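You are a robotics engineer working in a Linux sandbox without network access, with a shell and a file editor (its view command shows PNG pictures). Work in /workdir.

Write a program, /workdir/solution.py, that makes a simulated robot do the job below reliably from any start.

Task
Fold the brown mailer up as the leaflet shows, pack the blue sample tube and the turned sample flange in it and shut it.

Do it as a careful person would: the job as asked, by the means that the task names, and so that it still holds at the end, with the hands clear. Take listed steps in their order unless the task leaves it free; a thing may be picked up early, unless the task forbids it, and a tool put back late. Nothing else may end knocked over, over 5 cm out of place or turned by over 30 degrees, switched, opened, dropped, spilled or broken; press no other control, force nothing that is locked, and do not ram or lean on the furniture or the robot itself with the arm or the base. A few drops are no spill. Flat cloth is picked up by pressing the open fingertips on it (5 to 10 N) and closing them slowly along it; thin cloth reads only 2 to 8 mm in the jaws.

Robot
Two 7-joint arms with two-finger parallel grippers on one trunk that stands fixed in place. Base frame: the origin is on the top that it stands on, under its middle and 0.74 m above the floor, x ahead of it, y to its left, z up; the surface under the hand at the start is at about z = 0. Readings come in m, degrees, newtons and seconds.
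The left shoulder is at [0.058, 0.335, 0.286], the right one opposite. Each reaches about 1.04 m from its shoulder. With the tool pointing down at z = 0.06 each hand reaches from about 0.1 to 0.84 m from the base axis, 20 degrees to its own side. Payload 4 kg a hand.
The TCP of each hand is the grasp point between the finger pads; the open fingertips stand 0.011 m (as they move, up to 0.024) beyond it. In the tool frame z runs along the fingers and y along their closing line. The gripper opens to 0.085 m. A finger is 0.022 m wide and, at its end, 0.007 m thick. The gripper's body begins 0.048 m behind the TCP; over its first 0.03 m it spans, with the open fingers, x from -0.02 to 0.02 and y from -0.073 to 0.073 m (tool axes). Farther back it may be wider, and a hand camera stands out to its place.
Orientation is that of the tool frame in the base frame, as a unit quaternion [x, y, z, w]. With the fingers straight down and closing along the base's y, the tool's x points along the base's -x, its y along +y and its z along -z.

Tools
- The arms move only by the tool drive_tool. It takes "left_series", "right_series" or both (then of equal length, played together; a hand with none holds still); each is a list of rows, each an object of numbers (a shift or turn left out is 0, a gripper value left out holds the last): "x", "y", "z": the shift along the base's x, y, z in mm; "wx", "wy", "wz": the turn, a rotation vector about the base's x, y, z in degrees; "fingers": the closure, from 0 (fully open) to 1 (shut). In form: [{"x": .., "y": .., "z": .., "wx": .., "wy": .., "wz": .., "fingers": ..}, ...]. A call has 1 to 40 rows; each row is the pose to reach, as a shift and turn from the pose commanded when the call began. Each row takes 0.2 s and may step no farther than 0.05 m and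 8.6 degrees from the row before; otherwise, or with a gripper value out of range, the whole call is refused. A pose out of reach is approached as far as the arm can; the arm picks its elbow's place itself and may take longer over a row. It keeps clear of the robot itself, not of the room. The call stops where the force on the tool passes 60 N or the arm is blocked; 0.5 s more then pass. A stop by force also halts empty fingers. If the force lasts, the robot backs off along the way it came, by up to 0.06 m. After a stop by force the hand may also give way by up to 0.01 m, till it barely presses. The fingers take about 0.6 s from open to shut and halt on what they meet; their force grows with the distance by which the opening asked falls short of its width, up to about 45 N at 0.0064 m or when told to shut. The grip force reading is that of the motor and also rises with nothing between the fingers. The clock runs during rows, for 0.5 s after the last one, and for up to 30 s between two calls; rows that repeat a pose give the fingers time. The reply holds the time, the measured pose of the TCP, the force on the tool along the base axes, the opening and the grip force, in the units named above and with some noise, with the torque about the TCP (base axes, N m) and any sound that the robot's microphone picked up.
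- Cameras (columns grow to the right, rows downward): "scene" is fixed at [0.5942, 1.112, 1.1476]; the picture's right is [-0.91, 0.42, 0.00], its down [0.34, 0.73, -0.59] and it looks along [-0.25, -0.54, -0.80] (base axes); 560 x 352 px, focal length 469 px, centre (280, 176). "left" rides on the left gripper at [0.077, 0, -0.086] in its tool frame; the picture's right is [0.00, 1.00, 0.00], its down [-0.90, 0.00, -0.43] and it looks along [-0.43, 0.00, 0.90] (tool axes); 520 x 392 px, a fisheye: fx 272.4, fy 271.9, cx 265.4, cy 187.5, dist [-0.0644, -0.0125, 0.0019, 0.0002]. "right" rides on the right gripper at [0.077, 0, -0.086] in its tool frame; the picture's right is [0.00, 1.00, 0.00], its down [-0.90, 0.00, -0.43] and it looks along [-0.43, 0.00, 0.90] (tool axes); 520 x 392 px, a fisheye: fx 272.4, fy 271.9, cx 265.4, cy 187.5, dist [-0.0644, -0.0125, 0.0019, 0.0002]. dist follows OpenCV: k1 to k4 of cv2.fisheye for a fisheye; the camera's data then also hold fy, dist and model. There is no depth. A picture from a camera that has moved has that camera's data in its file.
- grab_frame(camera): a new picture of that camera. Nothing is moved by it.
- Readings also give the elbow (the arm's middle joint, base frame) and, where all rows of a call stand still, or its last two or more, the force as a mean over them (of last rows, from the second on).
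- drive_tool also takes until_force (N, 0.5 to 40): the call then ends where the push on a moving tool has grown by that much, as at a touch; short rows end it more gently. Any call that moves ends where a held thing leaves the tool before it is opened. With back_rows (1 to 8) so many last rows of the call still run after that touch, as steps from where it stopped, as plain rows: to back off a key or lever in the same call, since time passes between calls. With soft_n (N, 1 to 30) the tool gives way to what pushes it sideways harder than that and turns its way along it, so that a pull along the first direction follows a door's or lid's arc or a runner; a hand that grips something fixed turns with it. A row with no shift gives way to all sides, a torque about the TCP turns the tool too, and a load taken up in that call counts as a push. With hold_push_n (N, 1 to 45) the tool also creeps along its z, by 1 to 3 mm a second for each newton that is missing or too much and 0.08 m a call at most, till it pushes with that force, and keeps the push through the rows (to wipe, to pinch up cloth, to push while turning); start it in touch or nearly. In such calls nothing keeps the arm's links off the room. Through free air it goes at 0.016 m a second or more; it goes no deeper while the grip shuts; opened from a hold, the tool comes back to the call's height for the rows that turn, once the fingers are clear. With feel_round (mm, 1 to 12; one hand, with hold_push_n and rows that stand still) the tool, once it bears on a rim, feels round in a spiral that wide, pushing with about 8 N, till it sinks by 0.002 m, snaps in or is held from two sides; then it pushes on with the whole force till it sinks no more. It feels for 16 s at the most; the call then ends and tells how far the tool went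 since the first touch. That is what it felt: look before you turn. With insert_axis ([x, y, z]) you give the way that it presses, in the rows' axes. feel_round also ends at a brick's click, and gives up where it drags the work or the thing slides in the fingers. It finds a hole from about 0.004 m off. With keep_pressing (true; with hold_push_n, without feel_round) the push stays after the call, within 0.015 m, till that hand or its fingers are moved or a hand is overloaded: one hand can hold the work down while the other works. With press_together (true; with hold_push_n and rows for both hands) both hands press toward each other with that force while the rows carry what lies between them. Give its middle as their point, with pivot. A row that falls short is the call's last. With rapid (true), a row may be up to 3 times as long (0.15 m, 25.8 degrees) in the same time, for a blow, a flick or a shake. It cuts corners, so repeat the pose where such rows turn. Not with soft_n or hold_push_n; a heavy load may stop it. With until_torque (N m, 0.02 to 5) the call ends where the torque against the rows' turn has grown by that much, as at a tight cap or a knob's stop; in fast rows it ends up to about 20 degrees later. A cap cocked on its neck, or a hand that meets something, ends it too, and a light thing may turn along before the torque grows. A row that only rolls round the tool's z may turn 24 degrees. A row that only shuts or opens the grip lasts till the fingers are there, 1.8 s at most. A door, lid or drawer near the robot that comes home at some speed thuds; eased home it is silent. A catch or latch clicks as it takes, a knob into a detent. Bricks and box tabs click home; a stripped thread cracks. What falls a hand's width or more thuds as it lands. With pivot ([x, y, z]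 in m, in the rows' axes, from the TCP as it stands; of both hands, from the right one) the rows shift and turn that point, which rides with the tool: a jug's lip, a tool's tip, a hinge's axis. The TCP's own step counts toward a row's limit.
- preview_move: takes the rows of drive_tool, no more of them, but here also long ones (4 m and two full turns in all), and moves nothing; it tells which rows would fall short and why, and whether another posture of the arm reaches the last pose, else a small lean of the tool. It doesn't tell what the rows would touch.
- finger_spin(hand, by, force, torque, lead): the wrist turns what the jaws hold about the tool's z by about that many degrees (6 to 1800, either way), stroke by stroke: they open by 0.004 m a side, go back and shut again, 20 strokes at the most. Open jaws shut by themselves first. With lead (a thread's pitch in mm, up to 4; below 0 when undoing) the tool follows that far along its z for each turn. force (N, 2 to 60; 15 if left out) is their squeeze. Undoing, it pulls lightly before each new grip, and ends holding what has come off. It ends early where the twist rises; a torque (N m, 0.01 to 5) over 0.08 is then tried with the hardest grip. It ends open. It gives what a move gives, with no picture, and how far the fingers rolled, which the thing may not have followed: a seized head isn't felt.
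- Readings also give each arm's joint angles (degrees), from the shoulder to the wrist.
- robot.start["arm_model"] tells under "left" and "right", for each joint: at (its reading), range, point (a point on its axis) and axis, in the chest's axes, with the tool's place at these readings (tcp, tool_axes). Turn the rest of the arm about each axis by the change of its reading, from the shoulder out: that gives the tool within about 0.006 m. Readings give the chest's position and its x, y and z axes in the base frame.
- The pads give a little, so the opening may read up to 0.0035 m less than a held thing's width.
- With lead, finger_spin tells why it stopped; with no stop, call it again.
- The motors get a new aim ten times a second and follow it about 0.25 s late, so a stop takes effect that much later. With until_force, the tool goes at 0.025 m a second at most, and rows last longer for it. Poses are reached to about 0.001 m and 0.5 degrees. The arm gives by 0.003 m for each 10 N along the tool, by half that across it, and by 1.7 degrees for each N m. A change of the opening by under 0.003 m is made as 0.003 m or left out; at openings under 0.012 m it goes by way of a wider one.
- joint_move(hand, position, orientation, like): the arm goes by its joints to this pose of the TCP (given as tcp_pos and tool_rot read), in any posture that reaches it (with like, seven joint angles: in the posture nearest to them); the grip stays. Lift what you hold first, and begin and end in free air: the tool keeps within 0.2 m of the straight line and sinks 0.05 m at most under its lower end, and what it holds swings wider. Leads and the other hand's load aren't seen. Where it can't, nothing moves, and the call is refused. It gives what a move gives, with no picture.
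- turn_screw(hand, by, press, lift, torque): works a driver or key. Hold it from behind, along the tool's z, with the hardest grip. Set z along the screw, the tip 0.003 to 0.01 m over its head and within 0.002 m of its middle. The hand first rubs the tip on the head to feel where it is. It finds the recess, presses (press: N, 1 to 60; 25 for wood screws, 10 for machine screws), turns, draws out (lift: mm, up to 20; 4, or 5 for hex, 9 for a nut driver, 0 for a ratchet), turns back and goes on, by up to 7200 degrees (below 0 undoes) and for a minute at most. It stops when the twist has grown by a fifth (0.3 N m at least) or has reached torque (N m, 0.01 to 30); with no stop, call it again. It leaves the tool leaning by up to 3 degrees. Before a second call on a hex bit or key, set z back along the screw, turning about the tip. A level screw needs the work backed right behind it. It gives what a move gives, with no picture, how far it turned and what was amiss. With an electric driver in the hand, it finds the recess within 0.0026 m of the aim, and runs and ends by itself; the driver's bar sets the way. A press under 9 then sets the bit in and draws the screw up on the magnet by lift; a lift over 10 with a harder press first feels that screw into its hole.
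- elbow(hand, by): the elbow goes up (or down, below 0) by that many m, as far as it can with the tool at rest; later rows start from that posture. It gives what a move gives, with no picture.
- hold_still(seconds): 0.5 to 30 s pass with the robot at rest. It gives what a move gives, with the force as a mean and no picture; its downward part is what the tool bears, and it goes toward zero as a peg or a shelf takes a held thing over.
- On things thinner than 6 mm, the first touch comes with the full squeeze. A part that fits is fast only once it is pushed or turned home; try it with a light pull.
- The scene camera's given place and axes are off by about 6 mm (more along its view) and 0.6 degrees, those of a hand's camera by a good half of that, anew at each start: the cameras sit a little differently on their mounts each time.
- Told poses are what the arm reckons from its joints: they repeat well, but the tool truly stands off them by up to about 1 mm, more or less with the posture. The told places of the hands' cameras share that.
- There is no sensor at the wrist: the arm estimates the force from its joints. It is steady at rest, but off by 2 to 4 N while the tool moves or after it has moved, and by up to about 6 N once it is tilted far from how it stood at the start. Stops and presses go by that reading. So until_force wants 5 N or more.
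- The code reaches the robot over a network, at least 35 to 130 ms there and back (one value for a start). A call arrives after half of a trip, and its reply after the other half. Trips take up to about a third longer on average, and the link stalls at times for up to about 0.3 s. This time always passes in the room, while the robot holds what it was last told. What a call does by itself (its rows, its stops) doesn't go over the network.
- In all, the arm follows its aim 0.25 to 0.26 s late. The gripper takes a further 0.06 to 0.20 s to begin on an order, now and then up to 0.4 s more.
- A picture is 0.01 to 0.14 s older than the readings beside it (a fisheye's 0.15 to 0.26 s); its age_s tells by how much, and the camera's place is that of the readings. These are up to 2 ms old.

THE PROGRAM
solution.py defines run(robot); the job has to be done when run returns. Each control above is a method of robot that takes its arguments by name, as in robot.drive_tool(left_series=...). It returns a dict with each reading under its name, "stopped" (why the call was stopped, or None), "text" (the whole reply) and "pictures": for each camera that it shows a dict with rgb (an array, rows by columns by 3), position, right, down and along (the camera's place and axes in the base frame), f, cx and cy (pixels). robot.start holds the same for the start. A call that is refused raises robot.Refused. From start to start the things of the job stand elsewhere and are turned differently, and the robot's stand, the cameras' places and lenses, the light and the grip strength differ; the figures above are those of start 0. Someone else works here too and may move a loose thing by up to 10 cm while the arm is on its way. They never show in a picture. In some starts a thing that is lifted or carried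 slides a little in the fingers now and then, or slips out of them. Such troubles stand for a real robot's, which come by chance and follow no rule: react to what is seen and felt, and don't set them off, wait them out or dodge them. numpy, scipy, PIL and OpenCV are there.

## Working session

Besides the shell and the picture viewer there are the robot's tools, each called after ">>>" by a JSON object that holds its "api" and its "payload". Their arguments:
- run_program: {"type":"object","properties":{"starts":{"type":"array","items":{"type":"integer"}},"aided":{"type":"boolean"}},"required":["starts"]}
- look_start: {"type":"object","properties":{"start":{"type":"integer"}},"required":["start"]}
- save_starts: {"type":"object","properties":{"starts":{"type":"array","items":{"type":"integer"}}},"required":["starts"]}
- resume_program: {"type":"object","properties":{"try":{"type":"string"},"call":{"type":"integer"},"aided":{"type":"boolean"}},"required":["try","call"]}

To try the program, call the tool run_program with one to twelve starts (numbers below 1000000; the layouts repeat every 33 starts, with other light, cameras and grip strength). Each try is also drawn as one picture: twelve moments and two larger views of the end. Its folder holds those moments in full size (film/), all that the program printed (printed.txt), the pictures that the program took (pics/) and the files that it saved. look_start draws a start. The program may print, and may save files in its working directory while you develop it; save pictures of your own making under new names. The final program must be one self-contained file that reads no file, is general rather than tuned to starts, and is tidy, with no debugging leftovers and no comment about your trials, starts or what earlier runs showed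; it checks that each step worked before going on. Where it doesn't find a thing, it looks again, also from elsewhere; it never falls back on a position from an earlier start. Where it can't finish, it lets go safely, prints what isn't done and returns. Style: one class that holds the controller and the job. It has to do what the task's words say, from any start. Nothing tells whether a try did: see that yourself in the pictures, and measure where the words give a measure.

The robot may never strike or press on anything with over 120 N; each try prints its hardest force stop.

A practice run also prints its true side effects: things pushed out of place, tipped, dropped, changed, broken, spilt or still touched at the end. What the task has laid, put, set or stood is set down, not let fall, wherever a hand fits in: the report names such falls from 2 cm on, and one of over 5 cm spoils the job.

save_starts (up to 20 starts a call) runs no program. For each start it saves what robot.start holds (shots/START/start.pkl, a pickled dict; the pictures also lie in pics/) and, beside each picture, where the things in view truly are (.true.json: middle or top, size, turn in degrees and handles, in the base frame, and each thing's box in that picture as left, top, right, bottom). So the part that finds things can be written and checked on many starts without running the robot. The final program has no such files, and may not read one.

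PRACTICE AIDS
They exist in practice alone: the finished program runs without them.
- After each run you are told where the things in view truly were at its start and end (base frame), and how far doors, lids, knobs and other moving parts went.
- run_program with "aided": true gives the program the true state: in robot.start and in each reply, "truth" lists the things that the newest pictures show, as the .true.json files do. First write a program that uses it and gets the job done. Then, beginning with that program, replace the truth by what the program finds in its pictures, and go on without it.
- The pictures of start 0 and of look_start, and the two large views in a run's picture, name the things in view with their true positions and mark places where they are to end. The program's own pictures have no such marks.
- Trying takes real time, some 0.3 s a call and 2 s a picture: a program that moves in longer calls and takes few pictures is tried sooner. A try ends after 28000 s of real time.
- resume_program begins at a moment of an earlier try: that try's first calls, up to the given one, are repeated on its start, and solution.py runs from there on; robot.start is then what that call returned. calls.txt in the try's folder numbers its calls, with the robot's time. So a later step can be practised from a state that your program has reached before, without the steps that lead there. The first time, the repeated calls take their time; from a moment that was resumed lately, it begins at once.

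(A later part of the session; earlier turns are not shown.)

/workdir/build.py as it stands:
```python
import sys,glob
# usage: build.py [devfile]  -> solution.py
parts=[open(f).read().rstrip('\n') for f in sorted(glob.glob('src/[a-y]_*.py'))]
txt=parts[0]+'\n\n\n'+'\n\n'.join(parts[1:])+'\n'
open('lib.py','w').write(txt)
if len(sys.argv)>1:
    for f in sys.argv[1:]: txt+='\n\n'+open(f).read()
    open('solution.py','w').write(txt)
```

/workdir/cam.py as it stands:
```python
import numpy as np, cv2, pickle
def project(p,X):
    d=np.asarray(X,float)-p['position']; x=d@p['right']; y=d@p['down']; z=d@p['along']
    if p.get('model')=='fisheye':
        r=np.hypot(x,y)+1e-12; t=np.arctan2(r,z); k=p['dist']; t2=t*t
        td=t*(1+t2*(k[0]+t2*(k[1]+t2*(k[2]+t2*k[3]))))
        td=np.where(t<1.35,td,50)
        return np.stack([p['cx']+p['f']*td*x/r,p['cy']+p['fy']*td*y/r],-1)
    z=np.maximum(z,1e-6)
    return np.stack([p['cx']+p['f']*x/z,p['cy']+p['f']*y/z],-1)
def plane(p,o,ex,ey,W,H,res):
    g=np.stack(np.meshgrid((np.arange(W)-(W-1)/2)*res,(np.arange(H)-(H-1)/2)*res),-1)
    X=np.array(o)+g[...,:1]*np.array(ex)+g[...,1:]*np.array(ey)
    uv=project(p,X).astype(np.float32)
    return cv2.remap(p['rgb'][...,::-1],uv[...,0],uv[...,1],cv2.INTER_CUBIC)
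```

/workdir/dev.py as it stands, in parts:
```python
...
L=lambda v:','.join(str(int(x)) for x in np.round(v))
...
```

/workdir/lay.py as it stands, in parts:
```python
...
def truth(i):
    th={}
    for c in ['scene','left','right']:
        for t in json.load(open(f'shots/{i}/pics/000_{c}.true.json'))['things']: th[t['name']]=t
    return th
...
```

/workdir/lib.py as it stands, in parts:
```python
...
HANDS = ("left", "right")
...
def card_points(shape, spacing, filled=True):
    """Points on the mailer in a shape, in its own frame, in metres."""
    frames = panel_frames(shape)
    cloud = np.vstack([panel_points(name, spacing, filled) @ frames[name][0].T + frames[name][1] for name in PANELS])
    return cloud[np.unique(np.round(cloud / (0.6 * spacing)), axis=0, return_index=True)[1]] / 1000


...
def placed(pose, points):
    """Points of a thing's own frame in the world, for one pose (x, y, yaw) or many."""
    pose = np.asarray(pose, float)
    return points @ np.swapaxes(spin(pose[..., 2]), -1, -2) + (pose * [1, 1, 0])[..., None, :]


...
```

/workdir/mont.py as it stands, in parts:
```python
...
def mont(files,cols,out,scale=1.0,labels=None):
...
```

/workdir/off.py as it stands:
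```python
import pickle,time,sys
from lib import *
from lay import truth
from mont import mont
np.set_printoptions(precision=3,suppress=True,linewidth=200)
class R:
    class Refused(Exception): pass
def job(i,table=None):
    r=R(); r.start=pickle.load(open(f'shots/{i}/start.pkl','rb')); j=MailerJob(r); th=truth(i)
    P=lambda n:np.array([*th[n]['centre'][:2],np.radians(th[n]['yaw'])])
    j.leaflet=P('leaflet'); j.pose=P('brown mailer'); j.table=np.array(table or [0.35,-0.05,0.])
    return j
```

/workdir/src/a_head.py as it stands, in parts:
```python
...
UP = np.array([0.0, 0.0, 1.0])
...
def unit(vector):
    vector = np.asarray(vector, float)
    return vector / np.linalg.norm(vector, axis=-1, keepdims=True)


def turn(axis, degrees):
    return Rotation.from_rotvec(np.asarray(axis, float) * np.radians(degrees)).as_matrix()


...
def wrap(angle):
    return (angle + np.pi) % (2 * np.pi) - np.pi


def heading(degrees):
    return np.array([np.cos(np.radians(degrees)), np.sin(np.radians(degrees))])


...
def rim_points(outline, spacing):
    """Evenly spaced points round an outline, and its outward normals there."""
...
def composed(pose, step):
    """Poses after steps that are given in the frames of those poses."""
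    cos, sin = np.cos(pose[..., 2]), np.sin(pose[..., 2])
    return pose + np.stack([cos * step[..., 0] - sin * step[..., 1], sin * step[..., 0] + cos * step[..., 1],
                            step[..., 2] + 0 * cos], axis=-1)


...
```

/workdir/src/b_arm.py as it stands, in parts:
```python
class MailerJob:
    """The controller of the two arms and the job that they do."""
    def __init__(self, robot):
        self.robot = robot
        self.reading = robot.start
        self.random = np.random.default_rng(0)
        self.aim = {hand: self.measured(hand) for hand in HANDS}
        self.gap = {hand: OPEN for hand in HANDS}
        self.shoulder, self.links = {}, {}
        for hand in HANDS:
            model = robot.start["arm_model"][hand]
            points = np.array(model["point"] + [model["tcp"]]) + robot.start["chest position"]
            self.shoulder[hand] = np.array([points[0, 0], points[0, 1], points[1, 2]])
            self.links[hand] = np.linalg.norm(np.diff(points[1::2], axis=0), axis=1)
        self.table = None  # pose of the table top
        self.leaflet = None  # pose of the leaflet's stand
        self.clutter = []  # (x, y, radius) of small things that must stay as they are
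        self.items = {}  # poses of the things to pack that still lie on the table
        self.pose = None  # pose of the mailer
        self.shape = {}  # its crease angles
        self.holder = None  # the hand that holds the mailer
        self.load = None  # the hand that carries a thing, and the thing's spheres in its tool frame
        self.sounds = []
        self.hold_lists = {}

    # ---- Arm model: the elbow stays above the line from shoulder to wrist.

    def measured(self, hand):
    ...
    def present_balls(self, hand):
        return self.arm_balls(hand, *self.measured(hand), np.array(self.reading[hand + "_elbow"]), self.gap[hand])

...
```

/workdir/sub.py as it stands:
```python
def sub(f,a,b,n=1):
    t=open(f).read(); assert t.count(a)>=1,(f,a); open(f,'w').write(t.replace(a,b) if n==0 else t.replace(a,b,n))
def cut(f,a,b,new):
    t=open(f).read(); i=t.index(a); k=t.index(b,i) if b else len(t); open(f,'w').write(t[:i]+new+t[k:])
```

View /workdir/v/m.png

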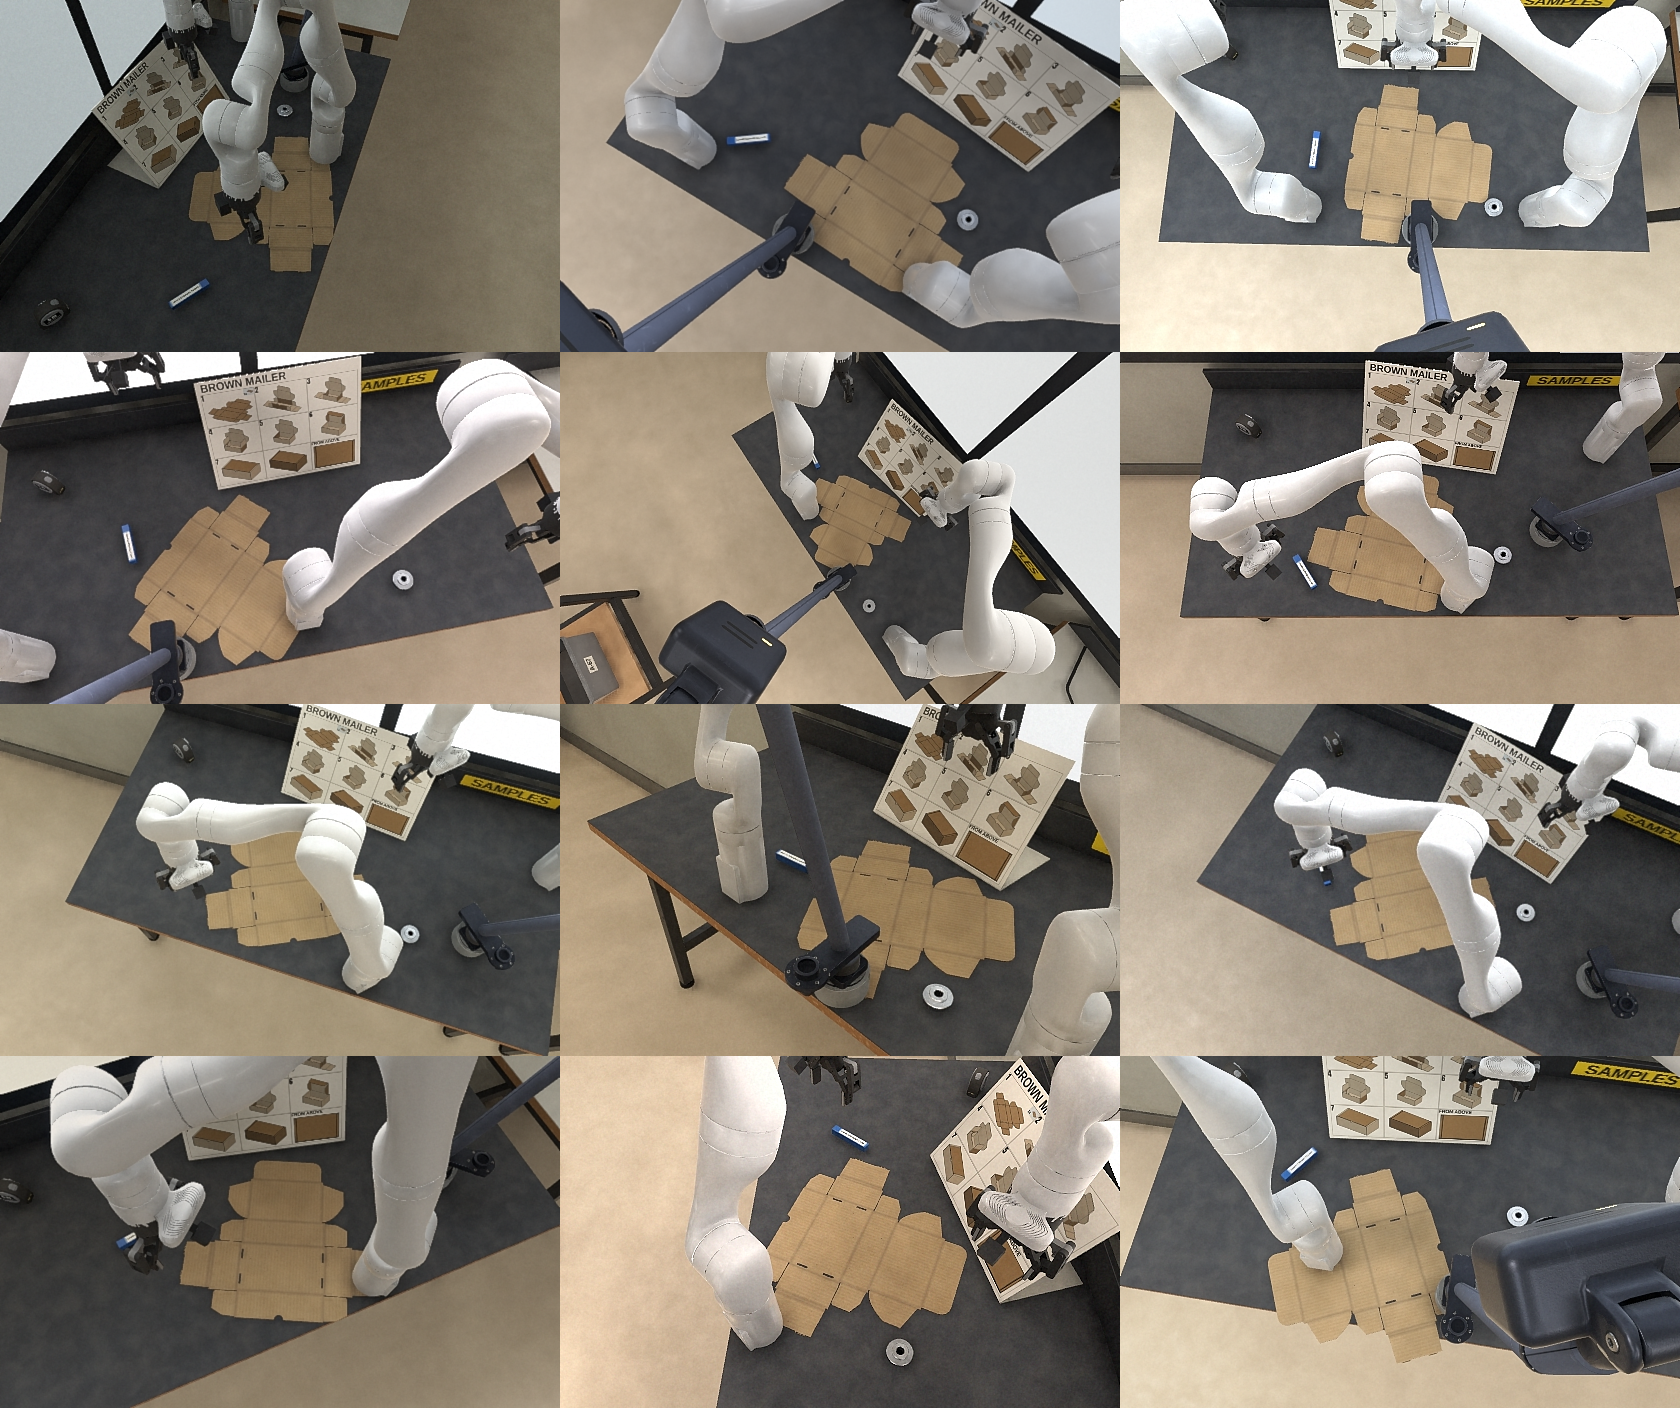

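```bash
cd /workdir && cat > p1.py <<'E'
from off import *
from cam import project
for i in range(0,33,3):
    s=pickle.load(open(f'shots/{i}/start.pkl','rb')); th=truth(i)
    pose=np.array([*th['brown mailer']['centre'][:2],np.radians(th['brown mailer']['yaw'])])
    line=f'{i:2d} '
    for c in ('scene','left','right'):
        p=s['pictures'][c]; im=p['rgb'].astype(float)+2
        def samp(X):
            uv=np.round(project(p,X)).astype(int); ok=(uv>=0).all(1)&(uv<im.shape[1::-1]).all(1); return im[uv[ok,1],uv[ok,0]]
        card=samp(placed(pose,card_points({},10)))
        g=np.mgrid[0.0:0.6:0.01,-0.3:0.6:0.01,0:1].reshape(3,-1).T; a=samp(g); L=a.mean(1); a=a[L>12]; L=L[L>12]
        t=cv2.threshold(np.clip(L,0,255).astype(np.uint8),0,255,cv2.THRESH_OTSU)[0]; mat=np.median(a[L<t],0)
        f=lambda x:(np.log(x[...,0]/x[...,2]),np.log(x[...,1]**2/x[...,0]/x[...,2]),np.log(x.mean(-1)))
        m=np.array(f(mat)); cf=np.array(f(card)).T-m; cf=cf[cf[:,0]>0.3]
        fl=samp(np.mgrid[-1.2:-0.5:0.02,-0.5:1.2:0.02,-0.74:0].reshape(3,-1).T); ff=np.array(f(fl)).T-m; ff=ff[ff[:,0]>0.15]
        line+=f"|{c[0]} mat{mat.round().astype(int)} card{np.median(cf,0).round(2) if len(cf)>20 else ''} fl{np.median(ff,0).round(2) if len(ff)>20 else ''}"
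    print(line, [round(float(s[h+'_tcp_pos'][2]),2) for h in HANDS])
print({k:(v if k!='rgb' else v.shape) for k,v in p.items()})
ims=[]
for i in (0,1,4,7,10,11):
    s=pickle.load(open(f'shots/{i}/start.pkl','rb')); ims+=[s['pictures'][c]['rgb'][...,::-1] for c in HANDS]
mont(ims,4,'v/m.png',0.8)
E
python p1.py; cat mont.py lay.py | head -30
```

```text
 0 |s mat[38 40 39] card[0.49 0.08 0.79] fl[0.3  0.03 0.96]|l mat[67 67 63] card[0.46 0.08 0.68] fl|r mat[68 69 66] card[0.45 0.1  0.69] fl [0.28, 0.25]
 3 |s mat[66 64 67] card[0.49 0.15 0.7 ] fl|l mat[49 49 51] card[0.5  0.11 0.71] fl|r mat[65 64 63] card[0.43 0.09 0.59] fl[ 0.26  0.02 -2.86] [0.34, 0.24]
 6 |s mat[67 68 67] card[0.47 0.14 0.73] fl|l mat[82 81 74] card[0.45 0.1  0.66] fl|r mat[58 58 57] card[0.49 0.11 0.74] fl [0.28, 0.34]
 9 |s mat[53 52 48] card[0.42 0.08 0.75] fl[0.19 0.02 0.88]|l mat[52 56 54] card[0.42 0.02 0.65] fl|r mat[66 65 63] card[0.44 0.09 0.74] fl [0.31, 0.32]
12 |s mat[68 72 74] card[0.48 0.12 0.72] fl[0.28 0.05 0.85]|l mat[70 72 75] card[0.46 0.1  0.63] fl|r mat[59 61 62] card[0.49 0.12 0.68] fl [0.29, 0.27]
15 |s mat[58 56 54] card[0.51 0.14 0.68] fl[0.29 0.08 1.08]|l mat[60 59 57] card[0.5  0.12 0.62] fl|r mat[58 56 54] card[0.49 0.13 0.67] fl [0.24, 0.31]
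18 |s mat[55 57 56] card[0.49 0.1  0.69] fl[0.31 0.05 0.92]|l mat[66 67 64] card[0.46 0.08 0.61] fl|r mat[82 81 79] card[0.46 0.13 0.63] fl [0.26, 0.25]
21 |s mat[63 60 59] card[0.48 0.12 0.68] fl[0.24 0.07 1.03]|l mat[66 66 67] card[0.47 0.13 0.71] fl|r mat[82 85 92] card[0.46 0.13 0.64] fl [0.29, 0.25]
24 |s mat[60 61 62] card[0.49 0.12 0.68] fl[0.24 0.05 1.03]|l mat[53 52 50] card[0.48 0.11 0.69] fl|r mat[62 63 64] card[0.48 0.12 0.68] fl [0.34, 0.29]
27 |s mat[54 52 50] card[0.47 0.12 0.78] fl[0.25 0.07 1.07]|l mat[63 69 70] card[0.47 0.09 0.67] fl|r mat[43 43 44] card[0.48 0.12 0.78] fl [0.3, 0.33]
30 |s mat[52 55 56] card[0.49 0.1  0.66] fl[0.3  0.06 0.98]|l mat[84 84 76] card[0.4  0.02 0.57] fl|r mat[48 53 54] card[0.5  0.08 0.68] fl [0.25, 0.31]
{'position': array([0.292, 0.071, 0.4  ]), 'right': array([0.   , 1.   , 0.001]), 'down': array([ 0.903, -0.001,  0.43 ]), 'along': array([ 0.43 ,  0.001, -0.903]), 'f': 272.4, 'cx': 265.4, 'cy': 187.5, 'fy': 271.9, 'dist': array([-0.064, -0.013,  0.002,  0.   ]), 'model': 'fisheye', 'age_s': 0.19, 'rgb': (392, 520, 3)}
import sys, cv2, numpy as np
def mont(files,cols,out,scale=1.0,labels=None):
    ims=[cv2.imread(f) if isinstance(f,str) else f for f in files]
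    h=max(i.shape[0] for i in ims); w=max(i.shape[1] for i in ims)
    rows=(len(ims)+cols-1)//cols
    M=np.zeros((rows*h,cols*w,3),np.uint8)
    for k,i in enumerate(ims):
        i=i.copy()
        if labels: cv2.putText(i,str(labels[k]),(4,16),0,0.55,(0,255,255),2)
        M[k//cols*h:k//cols*h+i.shape[0],k%cols*w:k%cols*w+i.shape[1]]=i
    if scale!=1: M=cv2.resize(M,None,fx=scale,fy=scale,interpolation=cv2.INTER_AREA if scale<1 else cv2.INTER_CUBIC)
    cv2.imwrite(out,M)
if __name__=='__main__':
    out,cols,scale=sys.argv[1],int(sys.argv[2]),float(sys.argv[3])
    mont(sys.argv[4:],cols,out,scale,[f.split('/')[-1] for f in sys.argv[4:]])
import pickle, json, numpy as np, cv2
from mont import mont
def truth(i):
    th={}
    for c in ['scene','left','right']:
        for t in json.load(open(f'shots/{i}/pics/000_{c}.true.json'))['things']: th[t['name']]=t
    return th
half=[(0,-122),(100,-122),(152,-112),(152,-62),(103,-59),(166,-57),(235,-55),(235,55),(166,57),(103,59),(152,62),(152,112),(100,122),(92,122),(140,170),(140,215),(92,236),(90,290),(0,293)]
poly=np.array(half+[(-x,y) for x,y in half[::-1]])/1000
if __name__=='__main__':
  ims=[]
  for i in range(33):
    th=truth(i); im=np.full((200,380,3),255,np.uint8)
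    P=lambda p:(int(190-p[1]*220),int(165-p[0]*220))
    m=th['brown mailer']; a=np.radians(m['yaw']); R=np.array([[np.cos(a),-np.sin(a)],[np.sin(a),np.cos(a)]])
```

View /workdir/v/m.png

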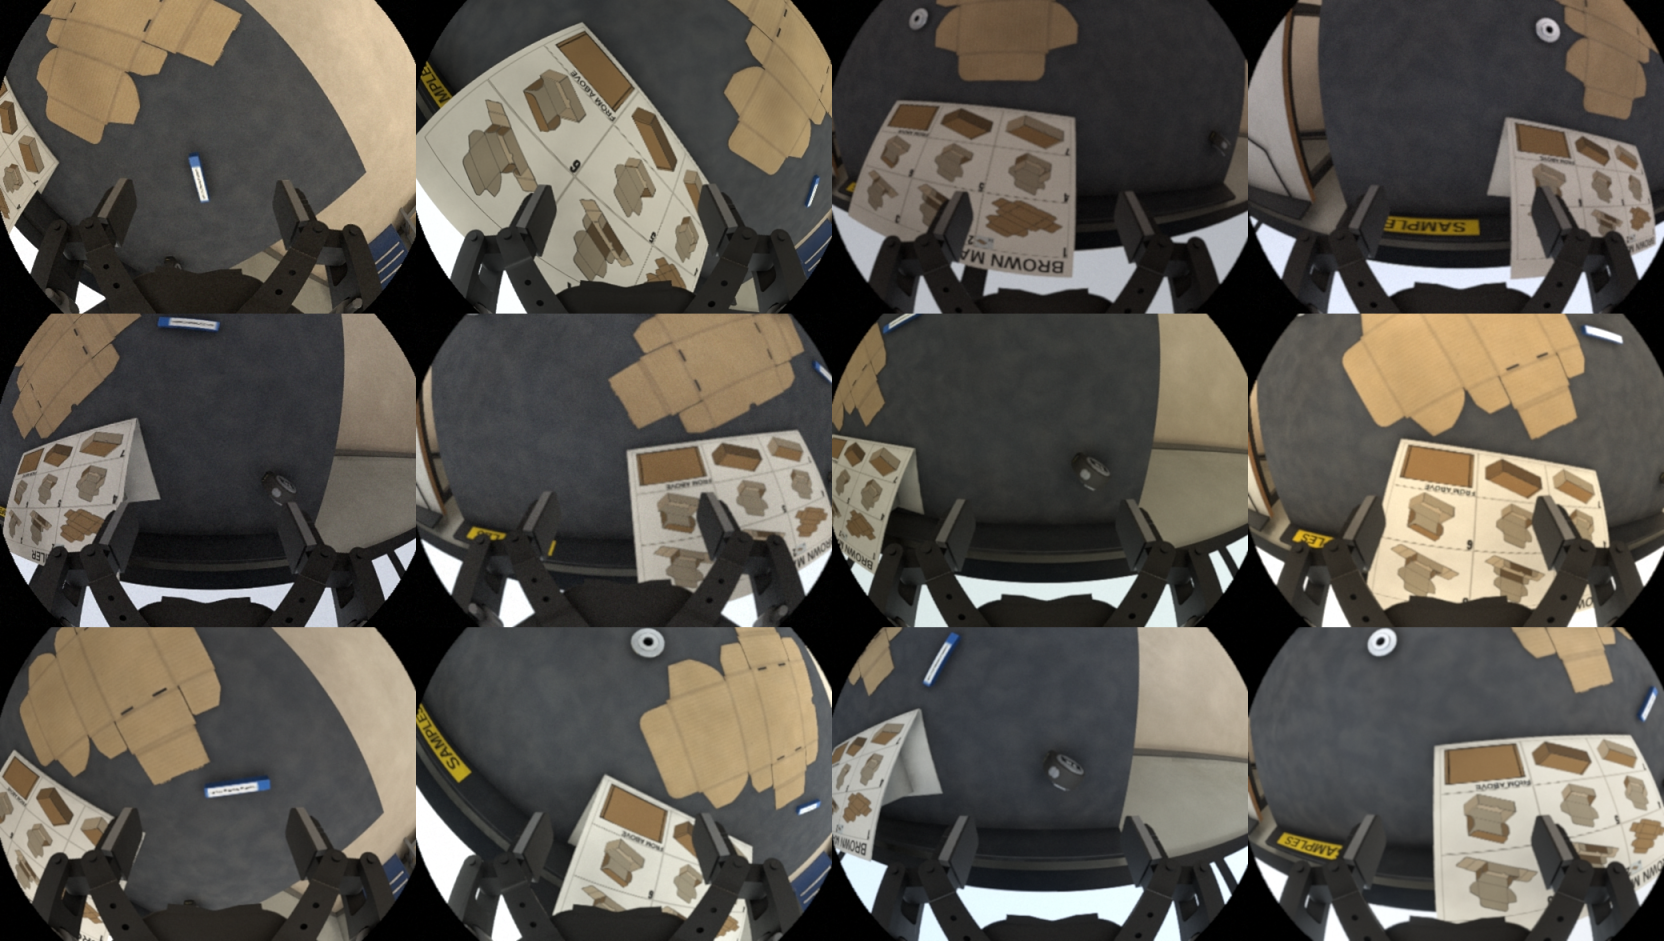

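```bash
cd /workdir && cat >> src/a_head.py <<'E'


def project(picture, points):
    """Pixel positions of world points in a picture."""
    x, y, z = np.moveaxis((points - picture["position"]) @ picture["axes"], -1, 0)
    radius = np.hypot(x, y) + 1e-9
    angle = np.minimum(np.arctan2(radius, z), 1.4)
    if picture.get("model") == "fisheye":
        spread = angle * np.polyval([*picture["dist"][::-1], 1], angle ** 2)
    else:
        spread = np.tan(angle)
    return np.stack([picture["cx"] + picture["f"] * spread * x / radius,
                     picture["cy"] + picture.get("fy", picture["f"]) * spread * y / radius], axis=-1)


def rays(picture, stride):
    """Directions, in the camera's axes, of the middles of square blocks of pixels."""
    rows, columns = np.indices(np.array(picture["rgb"].shape[:2]) // stride) * stride + (stride - 1) / 2
    x, y = (columns - picture["cx"]) / picture["f"], (rows - picture["cy"]) / picture.get("fy", picture["f"])
    if picture.get("model") != "fisheye":
        return unit(np.dstack([x, y, np.ones_like(x)]))
    spread, angles = np.hypot(x, y) + 1e-9, np.linspace(0, 1.45, 60)
    angle = np.interp(spread, angles * np.polyval([*picture["dist"][::-1], 1], angles ** 2), angles)
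    return np.dstack([np.sin(angle) * x / spread, np.sin(angle) * y / spread, np.cos(angle)])


def hidden(origin, directions, centres, radii):
    """Which rays from an origin meet any of some spheres that do not hold the origin."""
    offsets = centres - origin[..., None, :]
    square = (offsets ** 2).sum(-1) - radii ** 2
    return (directions @ np.swapaxes(offsets, -1, -2) > np.sqrt(np.where(square > 0, square, np.inf))[..., None, :]).any(-1)


def sampled(image, pixels):
    """Values of an image between its pixels, zero outside it."""
    return ndimage.map_coordinates(image, np.moveaxis(pixels[..., ::-1], -1, 0), order=1)


def lattice(spans, steps):
    """All combinations of evenly spaced numbers, each from minus to plus its span."""
    axes = [np.arange(-int(span / step), int(span / step) + 1) * step for span, step in zip(spans, steps)]
    return np.stack(np.meshgrid(*axes, indexing="ij"), axis=-1).reshape(-1, len(axes))


def box_rim(half_x, half_y, height, spacing):
    """Points round a level rectangle."""
    flat = rim_points(np.array([(-1, -1), (1, -1), (1, 1), (-1, 1)]) * [half_x, half_y], spacing)[0]
    return np.column_stack([flat, np.full(len(flat), height)])


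def circle(radius, height, count=24):
    return np.array([(*(radius * heading(angle)), height) for angle in np.arange(count) * 360 / count])
E
cat > src/g_see.py <<'E'
    # ---- Pictures

    def robot_balls(self):
        """Spheres that cover both arms, their columns and the mast."""
        posts = [(x, y, z, 0.058) for x, y, top in self.shoulder.values() for z in np.linspace(0.03, top + 0.03, 9)]
        posts += [(-0.015, 0, z, 0.035) for z in np.arange(0.1, 1.0, 0.03)] + [(0.005, 0, z, 0.06) for z in (0.03, 0.08)]
        arms = [self.present_balls(hand) for hand in HANDS]
        return (np.vstack([centres for centres, _ in arms] + [np.array(posts)[:, :3]]),
                np.concatenate([radii + 0.006 for _, radii in arms] + [np.array(posts)[:, 3]]))

    def view(self, camera, picture):
        """A picture with maps of what its pixels look like: 1 for yes, -1 for no, 0 where the robot is in the way.

        Colours count relative to the table's dark mat, which takes out the camera's cast and gain.
        """
        view = {**picture, "camera": camera, "told": (np.array(picture["position"], float), np.column_stack(
            [picture[axis] for axis in ("right", "down", "along")]))}
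        view = self.remounted(view, self.mounts[camera])
        directions = rays(view, 4)
        seen = ~hidden(view["position"], directions @ view["axes"].T, *self.robot_balls()) & (directions[..., 2] > 0.5)
        seen = cv2.resize(seen.astype(np.float32), view["rgb"].shape[1::-1]) > 0.9
        colour = cv2.GaussianBlur(view["rgb"].astype(np.float32), (0, 0), 0.7) + 2
        warmth, light = np.log(colour[..., 0] / colour[..., 2]), np.log(colour.mean(-1))
        ahead = np.zeros_like(seen)
        pixels = project(view, lattice((0.3, 0.5, 0), (0.004, 0.004, 1)) + [0.3, 0.1, 0])
        ahead[tuple(np.clip(pixels[:, ::-1], 0, np.array(seen.shape) - 1).astype(int).T)] = True
        ahead &= seen
        dark = ahead & (light < np.percentile(light[ahead], 25) + 0.3)
        warmth -= self.casts.setdefault(camera, np.median(warmth[dark]))
        neutral = seen & (np.abs(warmth) < 0.15)
        light -= np.percentile(light[neutral & ahead if (neutral & ahead).sum() > 300 else neutral], 35)
        mat = np.minimum((0.2 - np.abs(warmth)) / 0.06, (0.55 - np.abs(light + 0.1)) / 0.12)
        relief = cv2.morphologyEx(cv2.GaussianBlur(light, (0, 0), 0.9), cv2.MORPH_GRADIENT, np.ones((5, 5)))
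        maps = {"mat": mat, "plain": np.minimum(mat, (0.2 - relief) / 0.05),
                "card": np.minimum((warmth - 0.34) / 0.08, (light + 0.9) / 0.2), "blue": (-0.35 - warmth) / 0.15,
                "pale": np.minimum((light - 0.4) / 0.15, (0.3 - np.abs(warmth)) / 0.08)}
        return {**view, "seen": seen.astype(np.float32), **{kind: np.clip(maps[kind], -1, 1) * seen for kind in maps}}

    @staticmethod
    def remounted(view, mount):
        """The view with its camera shifted (mm) and turned (degrees) in its own axes from where it is told to be."""
        position, axes = view["told"]
        return {**view, "position": position + axes @ mount[:3] / 1000, "axes": axes @ turn(mount[3:], 1)}

    def grab(self, camera):
        return self.view(camera, self.robot.grab_frame(camera=camera)["pictures"][camera])

    # ---- Finding things

    @staticmethod
    def evidence(views, kind, points):
        """How much points look like a kind of surface in the views that show them, from -1 to 1."""
        pixels = [project(view, points) for view in views]
        total, count = (sum(sampled(view[name], where) for view, where in zip(views, pixels)) for name in (kind, "seen"))
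        return total / np.maximum(count, 1)

    def search(self, views, template, middle, spans, step, rounds=3):
        """The pose near a middle at which a template of (kind, points, weight) fits best, and its score."""
        size = max(np.linalg.norm(points[:, :2], axis=1).max() for _, points, _ in template)
        spans = np.array(spans, float)
        for _ in range(rounds):
            steps = np.array([step, step, step / size])
            poses = composed(np.array(middle, float), lattice(spans, steps))
            low, high = poses[:, :2].min(0) - size - step, poses[:, :2].max(0) + size + step
            scores = np.zeros(len(poses))
            for kind, points, weight in template:
                if len(poses) < 1000:
                    scores += weight * self.evidence(views, kind, placed(poses, points)).mean(-1)
                    continue
                levels, layer = np.unique(np.round(points[:, 2] / step), return_inverse=True)
                x, y, z = np.meshgrid(*map(np.arange, low, high, (step / 2, step / 2)), levels * step, indexing="ij")
                field = self.evidence(views, kind, np.stack([x, y, z], axis=-1))
                for part in np.array_split(np.arange(len(poses)), 1 + len(poses) // 4000):
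                    cells = ((placed(poses[part], points)[..., :2] - low) / (step / 2) + 0.5).astype(int)
                    scores[part] += weight * field[cells[..., 0], cells[..., 1], layer].mean(-1)
            middle, spans, step = poses[scores.argmax()], np.minimum(spans, 1.3 * steps), step / 2.5
        return middle, scores.max() / sum(abs(weight) for _, _, weight in template)

    def find_table(self, views):
        inside = np.vstack([box_rim(0.4 - inset, 0.7 - inset, 0, 0.06) for inset in (0.012, 0.05, 0.15)])
        outside = np.vstack([box_rim(0.4 + outset, 0.7 + outset, 0, 0.06) for outset in (0.012, 0.05)])
        template = [("mat", inside, 1), ("mat", outside[outside[:, 0] < 0.3], -1)]
        return self.search(views, template, (0.35, 0.05, 0), (0.4, 0.5, np.radians(80)), 0.03, 4)

    def find_leaflet(self, views):
        """The leaflet leans on a stand on the far half of the table and has a pale margin."""
        def on_sheet(grow):
            along, up, _ = box_rim(0.21 + grow, 0.1485 + grow, 0, 0.025).T
            return np.column_stack([along, 0.453 * (up + 0.1485) - 0.0965, np.maximum(0.891 * (up + 0.1485), 0)])
        beside = on_sheet(0.014)
        template = [("pale", on_sheet(-0.007), 1), ("pale", beside[beside[:, 2] < 0.12], -0.7)]
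        return self.search(views, template, composed(self.table, np.array([0.2, 0, -np.pi / 2])),
                           (0.45, 0.16, np.radians(30)), 0.014)

    def find_mailer(self, views, near=None):
        """Search all the table for the flat blank, or the mailer in its present shape round a pose."""
        points = card_points(self.shape, 24)
        template = [("card", points, 1)]
        if near is not None:
            return self.search(views, template, near, (0.13, 0.13, np.radians(45)), 0.014)
        rim = card_points({}, 15, filled=False) * [1.1, 1.1, 1] - [0, 0.008, 0]
        rim = rim[cKDTree(card_points({}, 6)).query(rim)[0] > 0.01]
        return self.search(views, template + [("card", rim, -0.5)], self.table, (0.4, 0.66, np.pi), 0.025, 4)

    def find_item(self, views, name, near=None, ground="mat", height=0.0):
        """Search for the tube, blue with a white label, or the shiny flange with its dark bore."""
        if name == "tube":
            ends = lattice((0.003, 0.006, 0), (0.003, 0.003, 1)) + [0.05, 0, 0.018]
            template = [("blue", np.vstack([ends, ends * [-1, 1, 1]]), 1),
                        ("pale", lattice((0.03, 0.003, 0), (0.005, 0.003, 1)) + 0.019 * UP, 0.7),
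                        (ground, box_rim(0.054, 0.008, 0.017, 0.005), -0.7), (ground, box_rim(0.062, 0.018, 0.01, 0.008), 0.7)]
        else:
            template = [("pale", np.vstack([circle(0.023, 0.007), circle(0.018, 0.007), circle(0.01, 0.018)]), 1),
                        (ground, circle(0.024, 0.006), -0.5), (ground, np.vstack([circle(0.03, 0.005), circle(0.036, 0)]), 1)]
        template = [(kind, points + height * UP, weight) for kind, points, weight in template]
        turns = np.pi / 2 * (name == "tube")
        if near is None:
            return self.search(views, template, self.table, (0.39, 0.69, turns), 0.008)
        return self.search(views, template, near, (0.13, 0.13, turns), 0.005)
E
python - <<'E'
from sub import *
sub('src/b_arm.py','        self.hold_lists = {}\n','''        self.hold_lists = {}
        self.casts = {}  # each camera's tint of the grey mat
        self.mounts = {camera: np.zeros(6) for camera in (*HANDS, "scene")}  # how each sits off its told place
''')
E
python build.py && cat > p2.py <<'E'
from off import *
import json
ims=[]; out={}
for i in range(33):
    r=R(); r.start=pickle.load(open(f'shots/{i}/start.pkl','rb')); j=MailerJob(r); th=truth(i)
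    P=lambda n:np.array([*th[n]['centre'][:2],np.radians(th[n]['yaw'])]) if n in th else np.full(3,np.nan)
    t0=time.time(); V=[j.view(c,p) for c,p in r.start['pictures'].items()]; t1=time.time()
    j.table,s=j.find_table(V); t2=time.time(); j.leaflet,sl=j.find_leaflet(V); t3=time.time(); j.pose,sb=j.find_mailer(V); t4=time.time()
    E=lambda p,n,m=2:(np.r_[(p-P(n))[:2]*1000,np.degrees(wrap(2/m*(p-P(n))[2]))*m/2]).round(0)
    tu,st=j.find_item(V,'tube'); fl,sf=j.find_item(V,'flange'); t5=time.time()
    print(i,(j.table*[1,1,57.3]).round(2),'%.2f'%s,'leaf',E(j.leaflet,'leaflet'),'%.2f'%sl,'blank',E(j.pose,'brown mailer'),'%.2f'%sb,'tube',E(tu,'blue sample tube',1),'%.2f'%st,'fl',E(fl,'turned sample flange')[:2],'%.2f'%sf,np.diff([t0,t1,t2,t3,t4,t5]).round(1) if i<2 else '',flush=True)
    out[i]=j.table.tolist()
    g=np.mgrid[0.55:-0.55:-0.005,0.85:-0.85:-0.005,0:1].transpose(1,2,3,0)[:,:,0]; X=placed(j.table,g.reshape(-1,3)).reshape(g.shape)
    im=np.dstack([j.evidence(V,'mat',X)*100+110,j.evidence(V,'pale',X)*100+110,j.evidence(V,'card',X)*100+110]).astype(np.uint8)
    cv2.rectangle(im,(30,30),(310,190),(255,255,255)); ims.append(im)
mont(ims,5,'v/m.png',1,list(range(33))); json.dump(out,open('tables.json','w'))
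E
python p2.py
```

```text
0 [  0.29   0.31 -43.96] 0.37 leaf [1. 2. 1.] 0.79 blank [ 16. -13.   1.] 0.70 tube [ 5. -3.  2.] 0.45 fl [ 14. -11.] 0.52 [0.1 1.2 0.5 4.  4. ]
1 [ 0.23 -0.14 -1.04] 0.28 leaf [ 2. -0. -0.] 0.77 blank [-4. -6. -0.] 0.72 tube [ -1. -12.  -2.] 0.89 fl [1. 0.] 0.73 [0.1 1.2 0.3 4.  3.7]
2 [0.23 0.05 1.26] 0.47 leaf [  1. -12.  -1.] 0.53 blank [13. 10. -1.] 0.63 tube [ 6. -5.  9.] 0.48 fl [538. 448.] 0.39 
3 [ 0.34 -0.25  1.34] 0.34 leaf [ 1. -3. -0.] 0.91 blank [-3. -4.  1.] 0.79 tube [-10.  -2.  -0.] 0.93 fl [ 3. -8.] 0.79 
4 [ 0.2   0.15 -1.68] 0.37 leaf [-0. -4. -0.] 0.78 blank [-11.  -2.  -1.] 0.66 tube [ 4. -4. -1.] 0.88 fl [370. 575.] 0.30 
5 [  0.37   0.16 -44.19] 0.54 leaf [10.  6.  0.] 0.69 blank [ 2. -1.  1.] 0.72 tube [-1.  3. -0.] 0.38 fl [516.  39.] 0.50 
6 [  0.44   0.21 -45.24] 0.50 leaf [ 2.  1. -0.] 0.92 blank [ 1.  2. -1.] 0.86 tube [-7. -8. -2.] 0.79 fl [590.  90.] 0.45 
7 [ 0.35  0.15 -1.07] 0.41 leaf [1. 4. 1.] 0.78 blank [ 2. 15.  0.] 0.67 tube [ -2. -11.   3.] 0.49 fl [ 2. 15.] 0.93 
8 [  0.43   0.21 -44.96] 0.43 leaf [7. 0. 1.] 0.96 blank [0. 3. 1.] 0.81 tube [ 3. -6.  0.] 0.62 fl [3. 0.] 0.70 
9 [  0.42   0.2  -45.36] 0.41 leaf [ 1. -8. -0.] 0.77 blank [ 3. -1. -1.] 0.78 tube [-4. -8. -2.] 0.72 fl [ 231. -300.] 0.38 
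10 [  0.21   0.39 -36.24] 0.27 leaf [-95.  50. -23.] 0.33 blank [-4.  0.  1.] 0.74 tube [-6.  3. -8.] 0.53 fl [ 2. -4.] 0.95 
11 [ 0.29  0.1  -0.72] 0.38 leaf [2. 1. 0.] 0.73 blank [ 1. -7.  0.] 0.69 tube [ 1. -1. -1.] 0.64 fl [-5. -6.] 0.94 
12 [  0.42   0.21 -45.36] 0.62 leaf [-23.   3.  -1.] 0.72 blank [-9. -3. -0.] 0.78 tube [ -1. -13.  -1.] 0.54 fl [843. -64.] 0.44 
13 [0.29 0.19 0.46] 0.44 leaf [-2. -8. -1.] 0.82 blank [-3. -7.  0.] 0.71 tube [-0.  2. -0.] 0.53 fl [449. 540.] 0.37 
14 [  0.37   0.17 -45.45] 0.36 leaf [-10.  -3.  -1.] 0.88 blank [-10.  -1.  -0.] 0.80 tube [-4. -1.  0.] 0.85 fl [-12.  -4.] 0.71 
15 [ 0.2  -0.14 -4.4 ] 0.33 leaf [ 5. -0. -0.] 0.90 blank [ 1. -5.  1.] 0.75 tube [-5. -0.  1.] 0.80 fl [ 5. -7.] 0.93 
16 [ 0.62 -0.07 -7.39] 0.22 leaf [ 109. -360.   19.] 0.23 blank [-6.  3. -0.] 0.73 tube [ 544. -295.  -80.] 0.27 fl [-2. -2.] 0.67 
17 [0.23 0.05 0.13] 0.37 leaf [ 0. -1. -0.] 0.76 blank [  9. -13.  -1.] 0.70 tube [  6. -10.   4.] 0.52 fl [12. -3.] 0.89 
18 [  0.36   0.16 -45.36] 0.47 leaf [-2. -1. -0.] 0.62 blank [-2. 11. -0.] 0.78 tube [-4.  2. -0.] 0.65 fl [nan nan] 0.42 
19 [  0.37   0.13 -44.41] 0.52 leaf [ 24. -12.   1.] 0.62 blank [-7. -1. -0.] 0.72 tube [-2. -2. -2.] 0.25 fl [ 19. -15.] 0.97 
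20 [ 0.35 -0.06 -0.24] 0.52 leaf [ 0. -5.  0.] 0.73 blank [-6. -3.  0.] 0.75 tube [-3. -8. -1.] 0.84 fl [ 7. -8.] 0.93 
21 [0.08 0.24 1.79] 0.37 leaf [-159.   -6.    1.] 0.25 blank [ 6. -4.  2.] 0.69 tube [  6. -15.  -1.] 0.79 fl [  8. -10.] 0.81 
22 [  0.34   0.21 -44.94] 0.36 leaf [3. 5. 1.] 0.87 blank [-1.  1.  1.] 0.69 tube [3. 3. 1.] 0.70 fl [ 3. -0.] 0.98 
23 [ 0.31  0.29 -0.69] 0.39 leaf [ 5. -8. -0.] 0.80 blank [-0. -9.  1.] 0.72 tube [ -3. -10.  -0.] 0.76 fl [  2. -14.] 0.80 
24 [ 0.34  0.16 -0.93] 0.54 leaf [-0. -3.  0.] 0.70 blank [-5. -5. -0.] 0.72 tube [-3.  4.  5.] 0.76 fl [ -7. -11.] 0.96 
25 [  0.19   0.44 -42.16] 0.36 leaf [-102.  105.   33.] 0.28 blank [-2.  7. -1.] 0.79 tube [-5.  2.  1.] 0.82 fl [745. 629.] 0.26 
26 [0.22 0.05 0.64] 0.40 leaf [-1.  1.  1.] 0.86 blank [-4.  1. -1.] 0.78 tube [-3. -4. -1.] 0.53 fl [ 2. -2.] 0.92 
27 [  0.33   0.31 -44.59] 0.37 leaf [-1.  0.  0.] 0.66 blank [ 9. -8.  1.] 0.78 tube [162. 244.  75.] 0.19 fl [  9. -14.] 0.76 
28 [  0.33   0.17 -49.64] 0.39 leaf [-93. -89.  -0.] 0.55 blank [-8. -8. -1.] 0.73 tube [-5. -3. -0.] 0.65 fl [665.  49.] 0.54 
29 [ 0.32  0.17 -6.16] 0.33 leaf [ 0.  9. -0.] 0.65 blank [-4.  1. -2.] 0.65 tube [-7. 17.  2.] 0.70 fl [-175. -185.] 0.40 
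30 [  0.29   0.34 -45.21] 0.41 leaf [ -4. -11.  -1.] 0.89 blank [ 3. -1.  0.] 0.81 tube [ -0. -10.  -9.] 0.41 fl [-14. -32.] 0.73 
31 [  0.36   0.2  -44.2 ] 0.60 leaf [ 2.  2. -1.] 0.80 blank [-3.  2.  0.] 0.78 tube [-1. -7. -2.] 0.70 fl [ 10. -16.] 0.98 
32 [  0.42   0.21 -45.61] 0.33 leaf [ 0. -8. -0.] 0.77 blank [-2.  1. -0.] 0.80 tube [-3.  1.  1.] 0.50 fl [ 9. -3.] 0.97 
```

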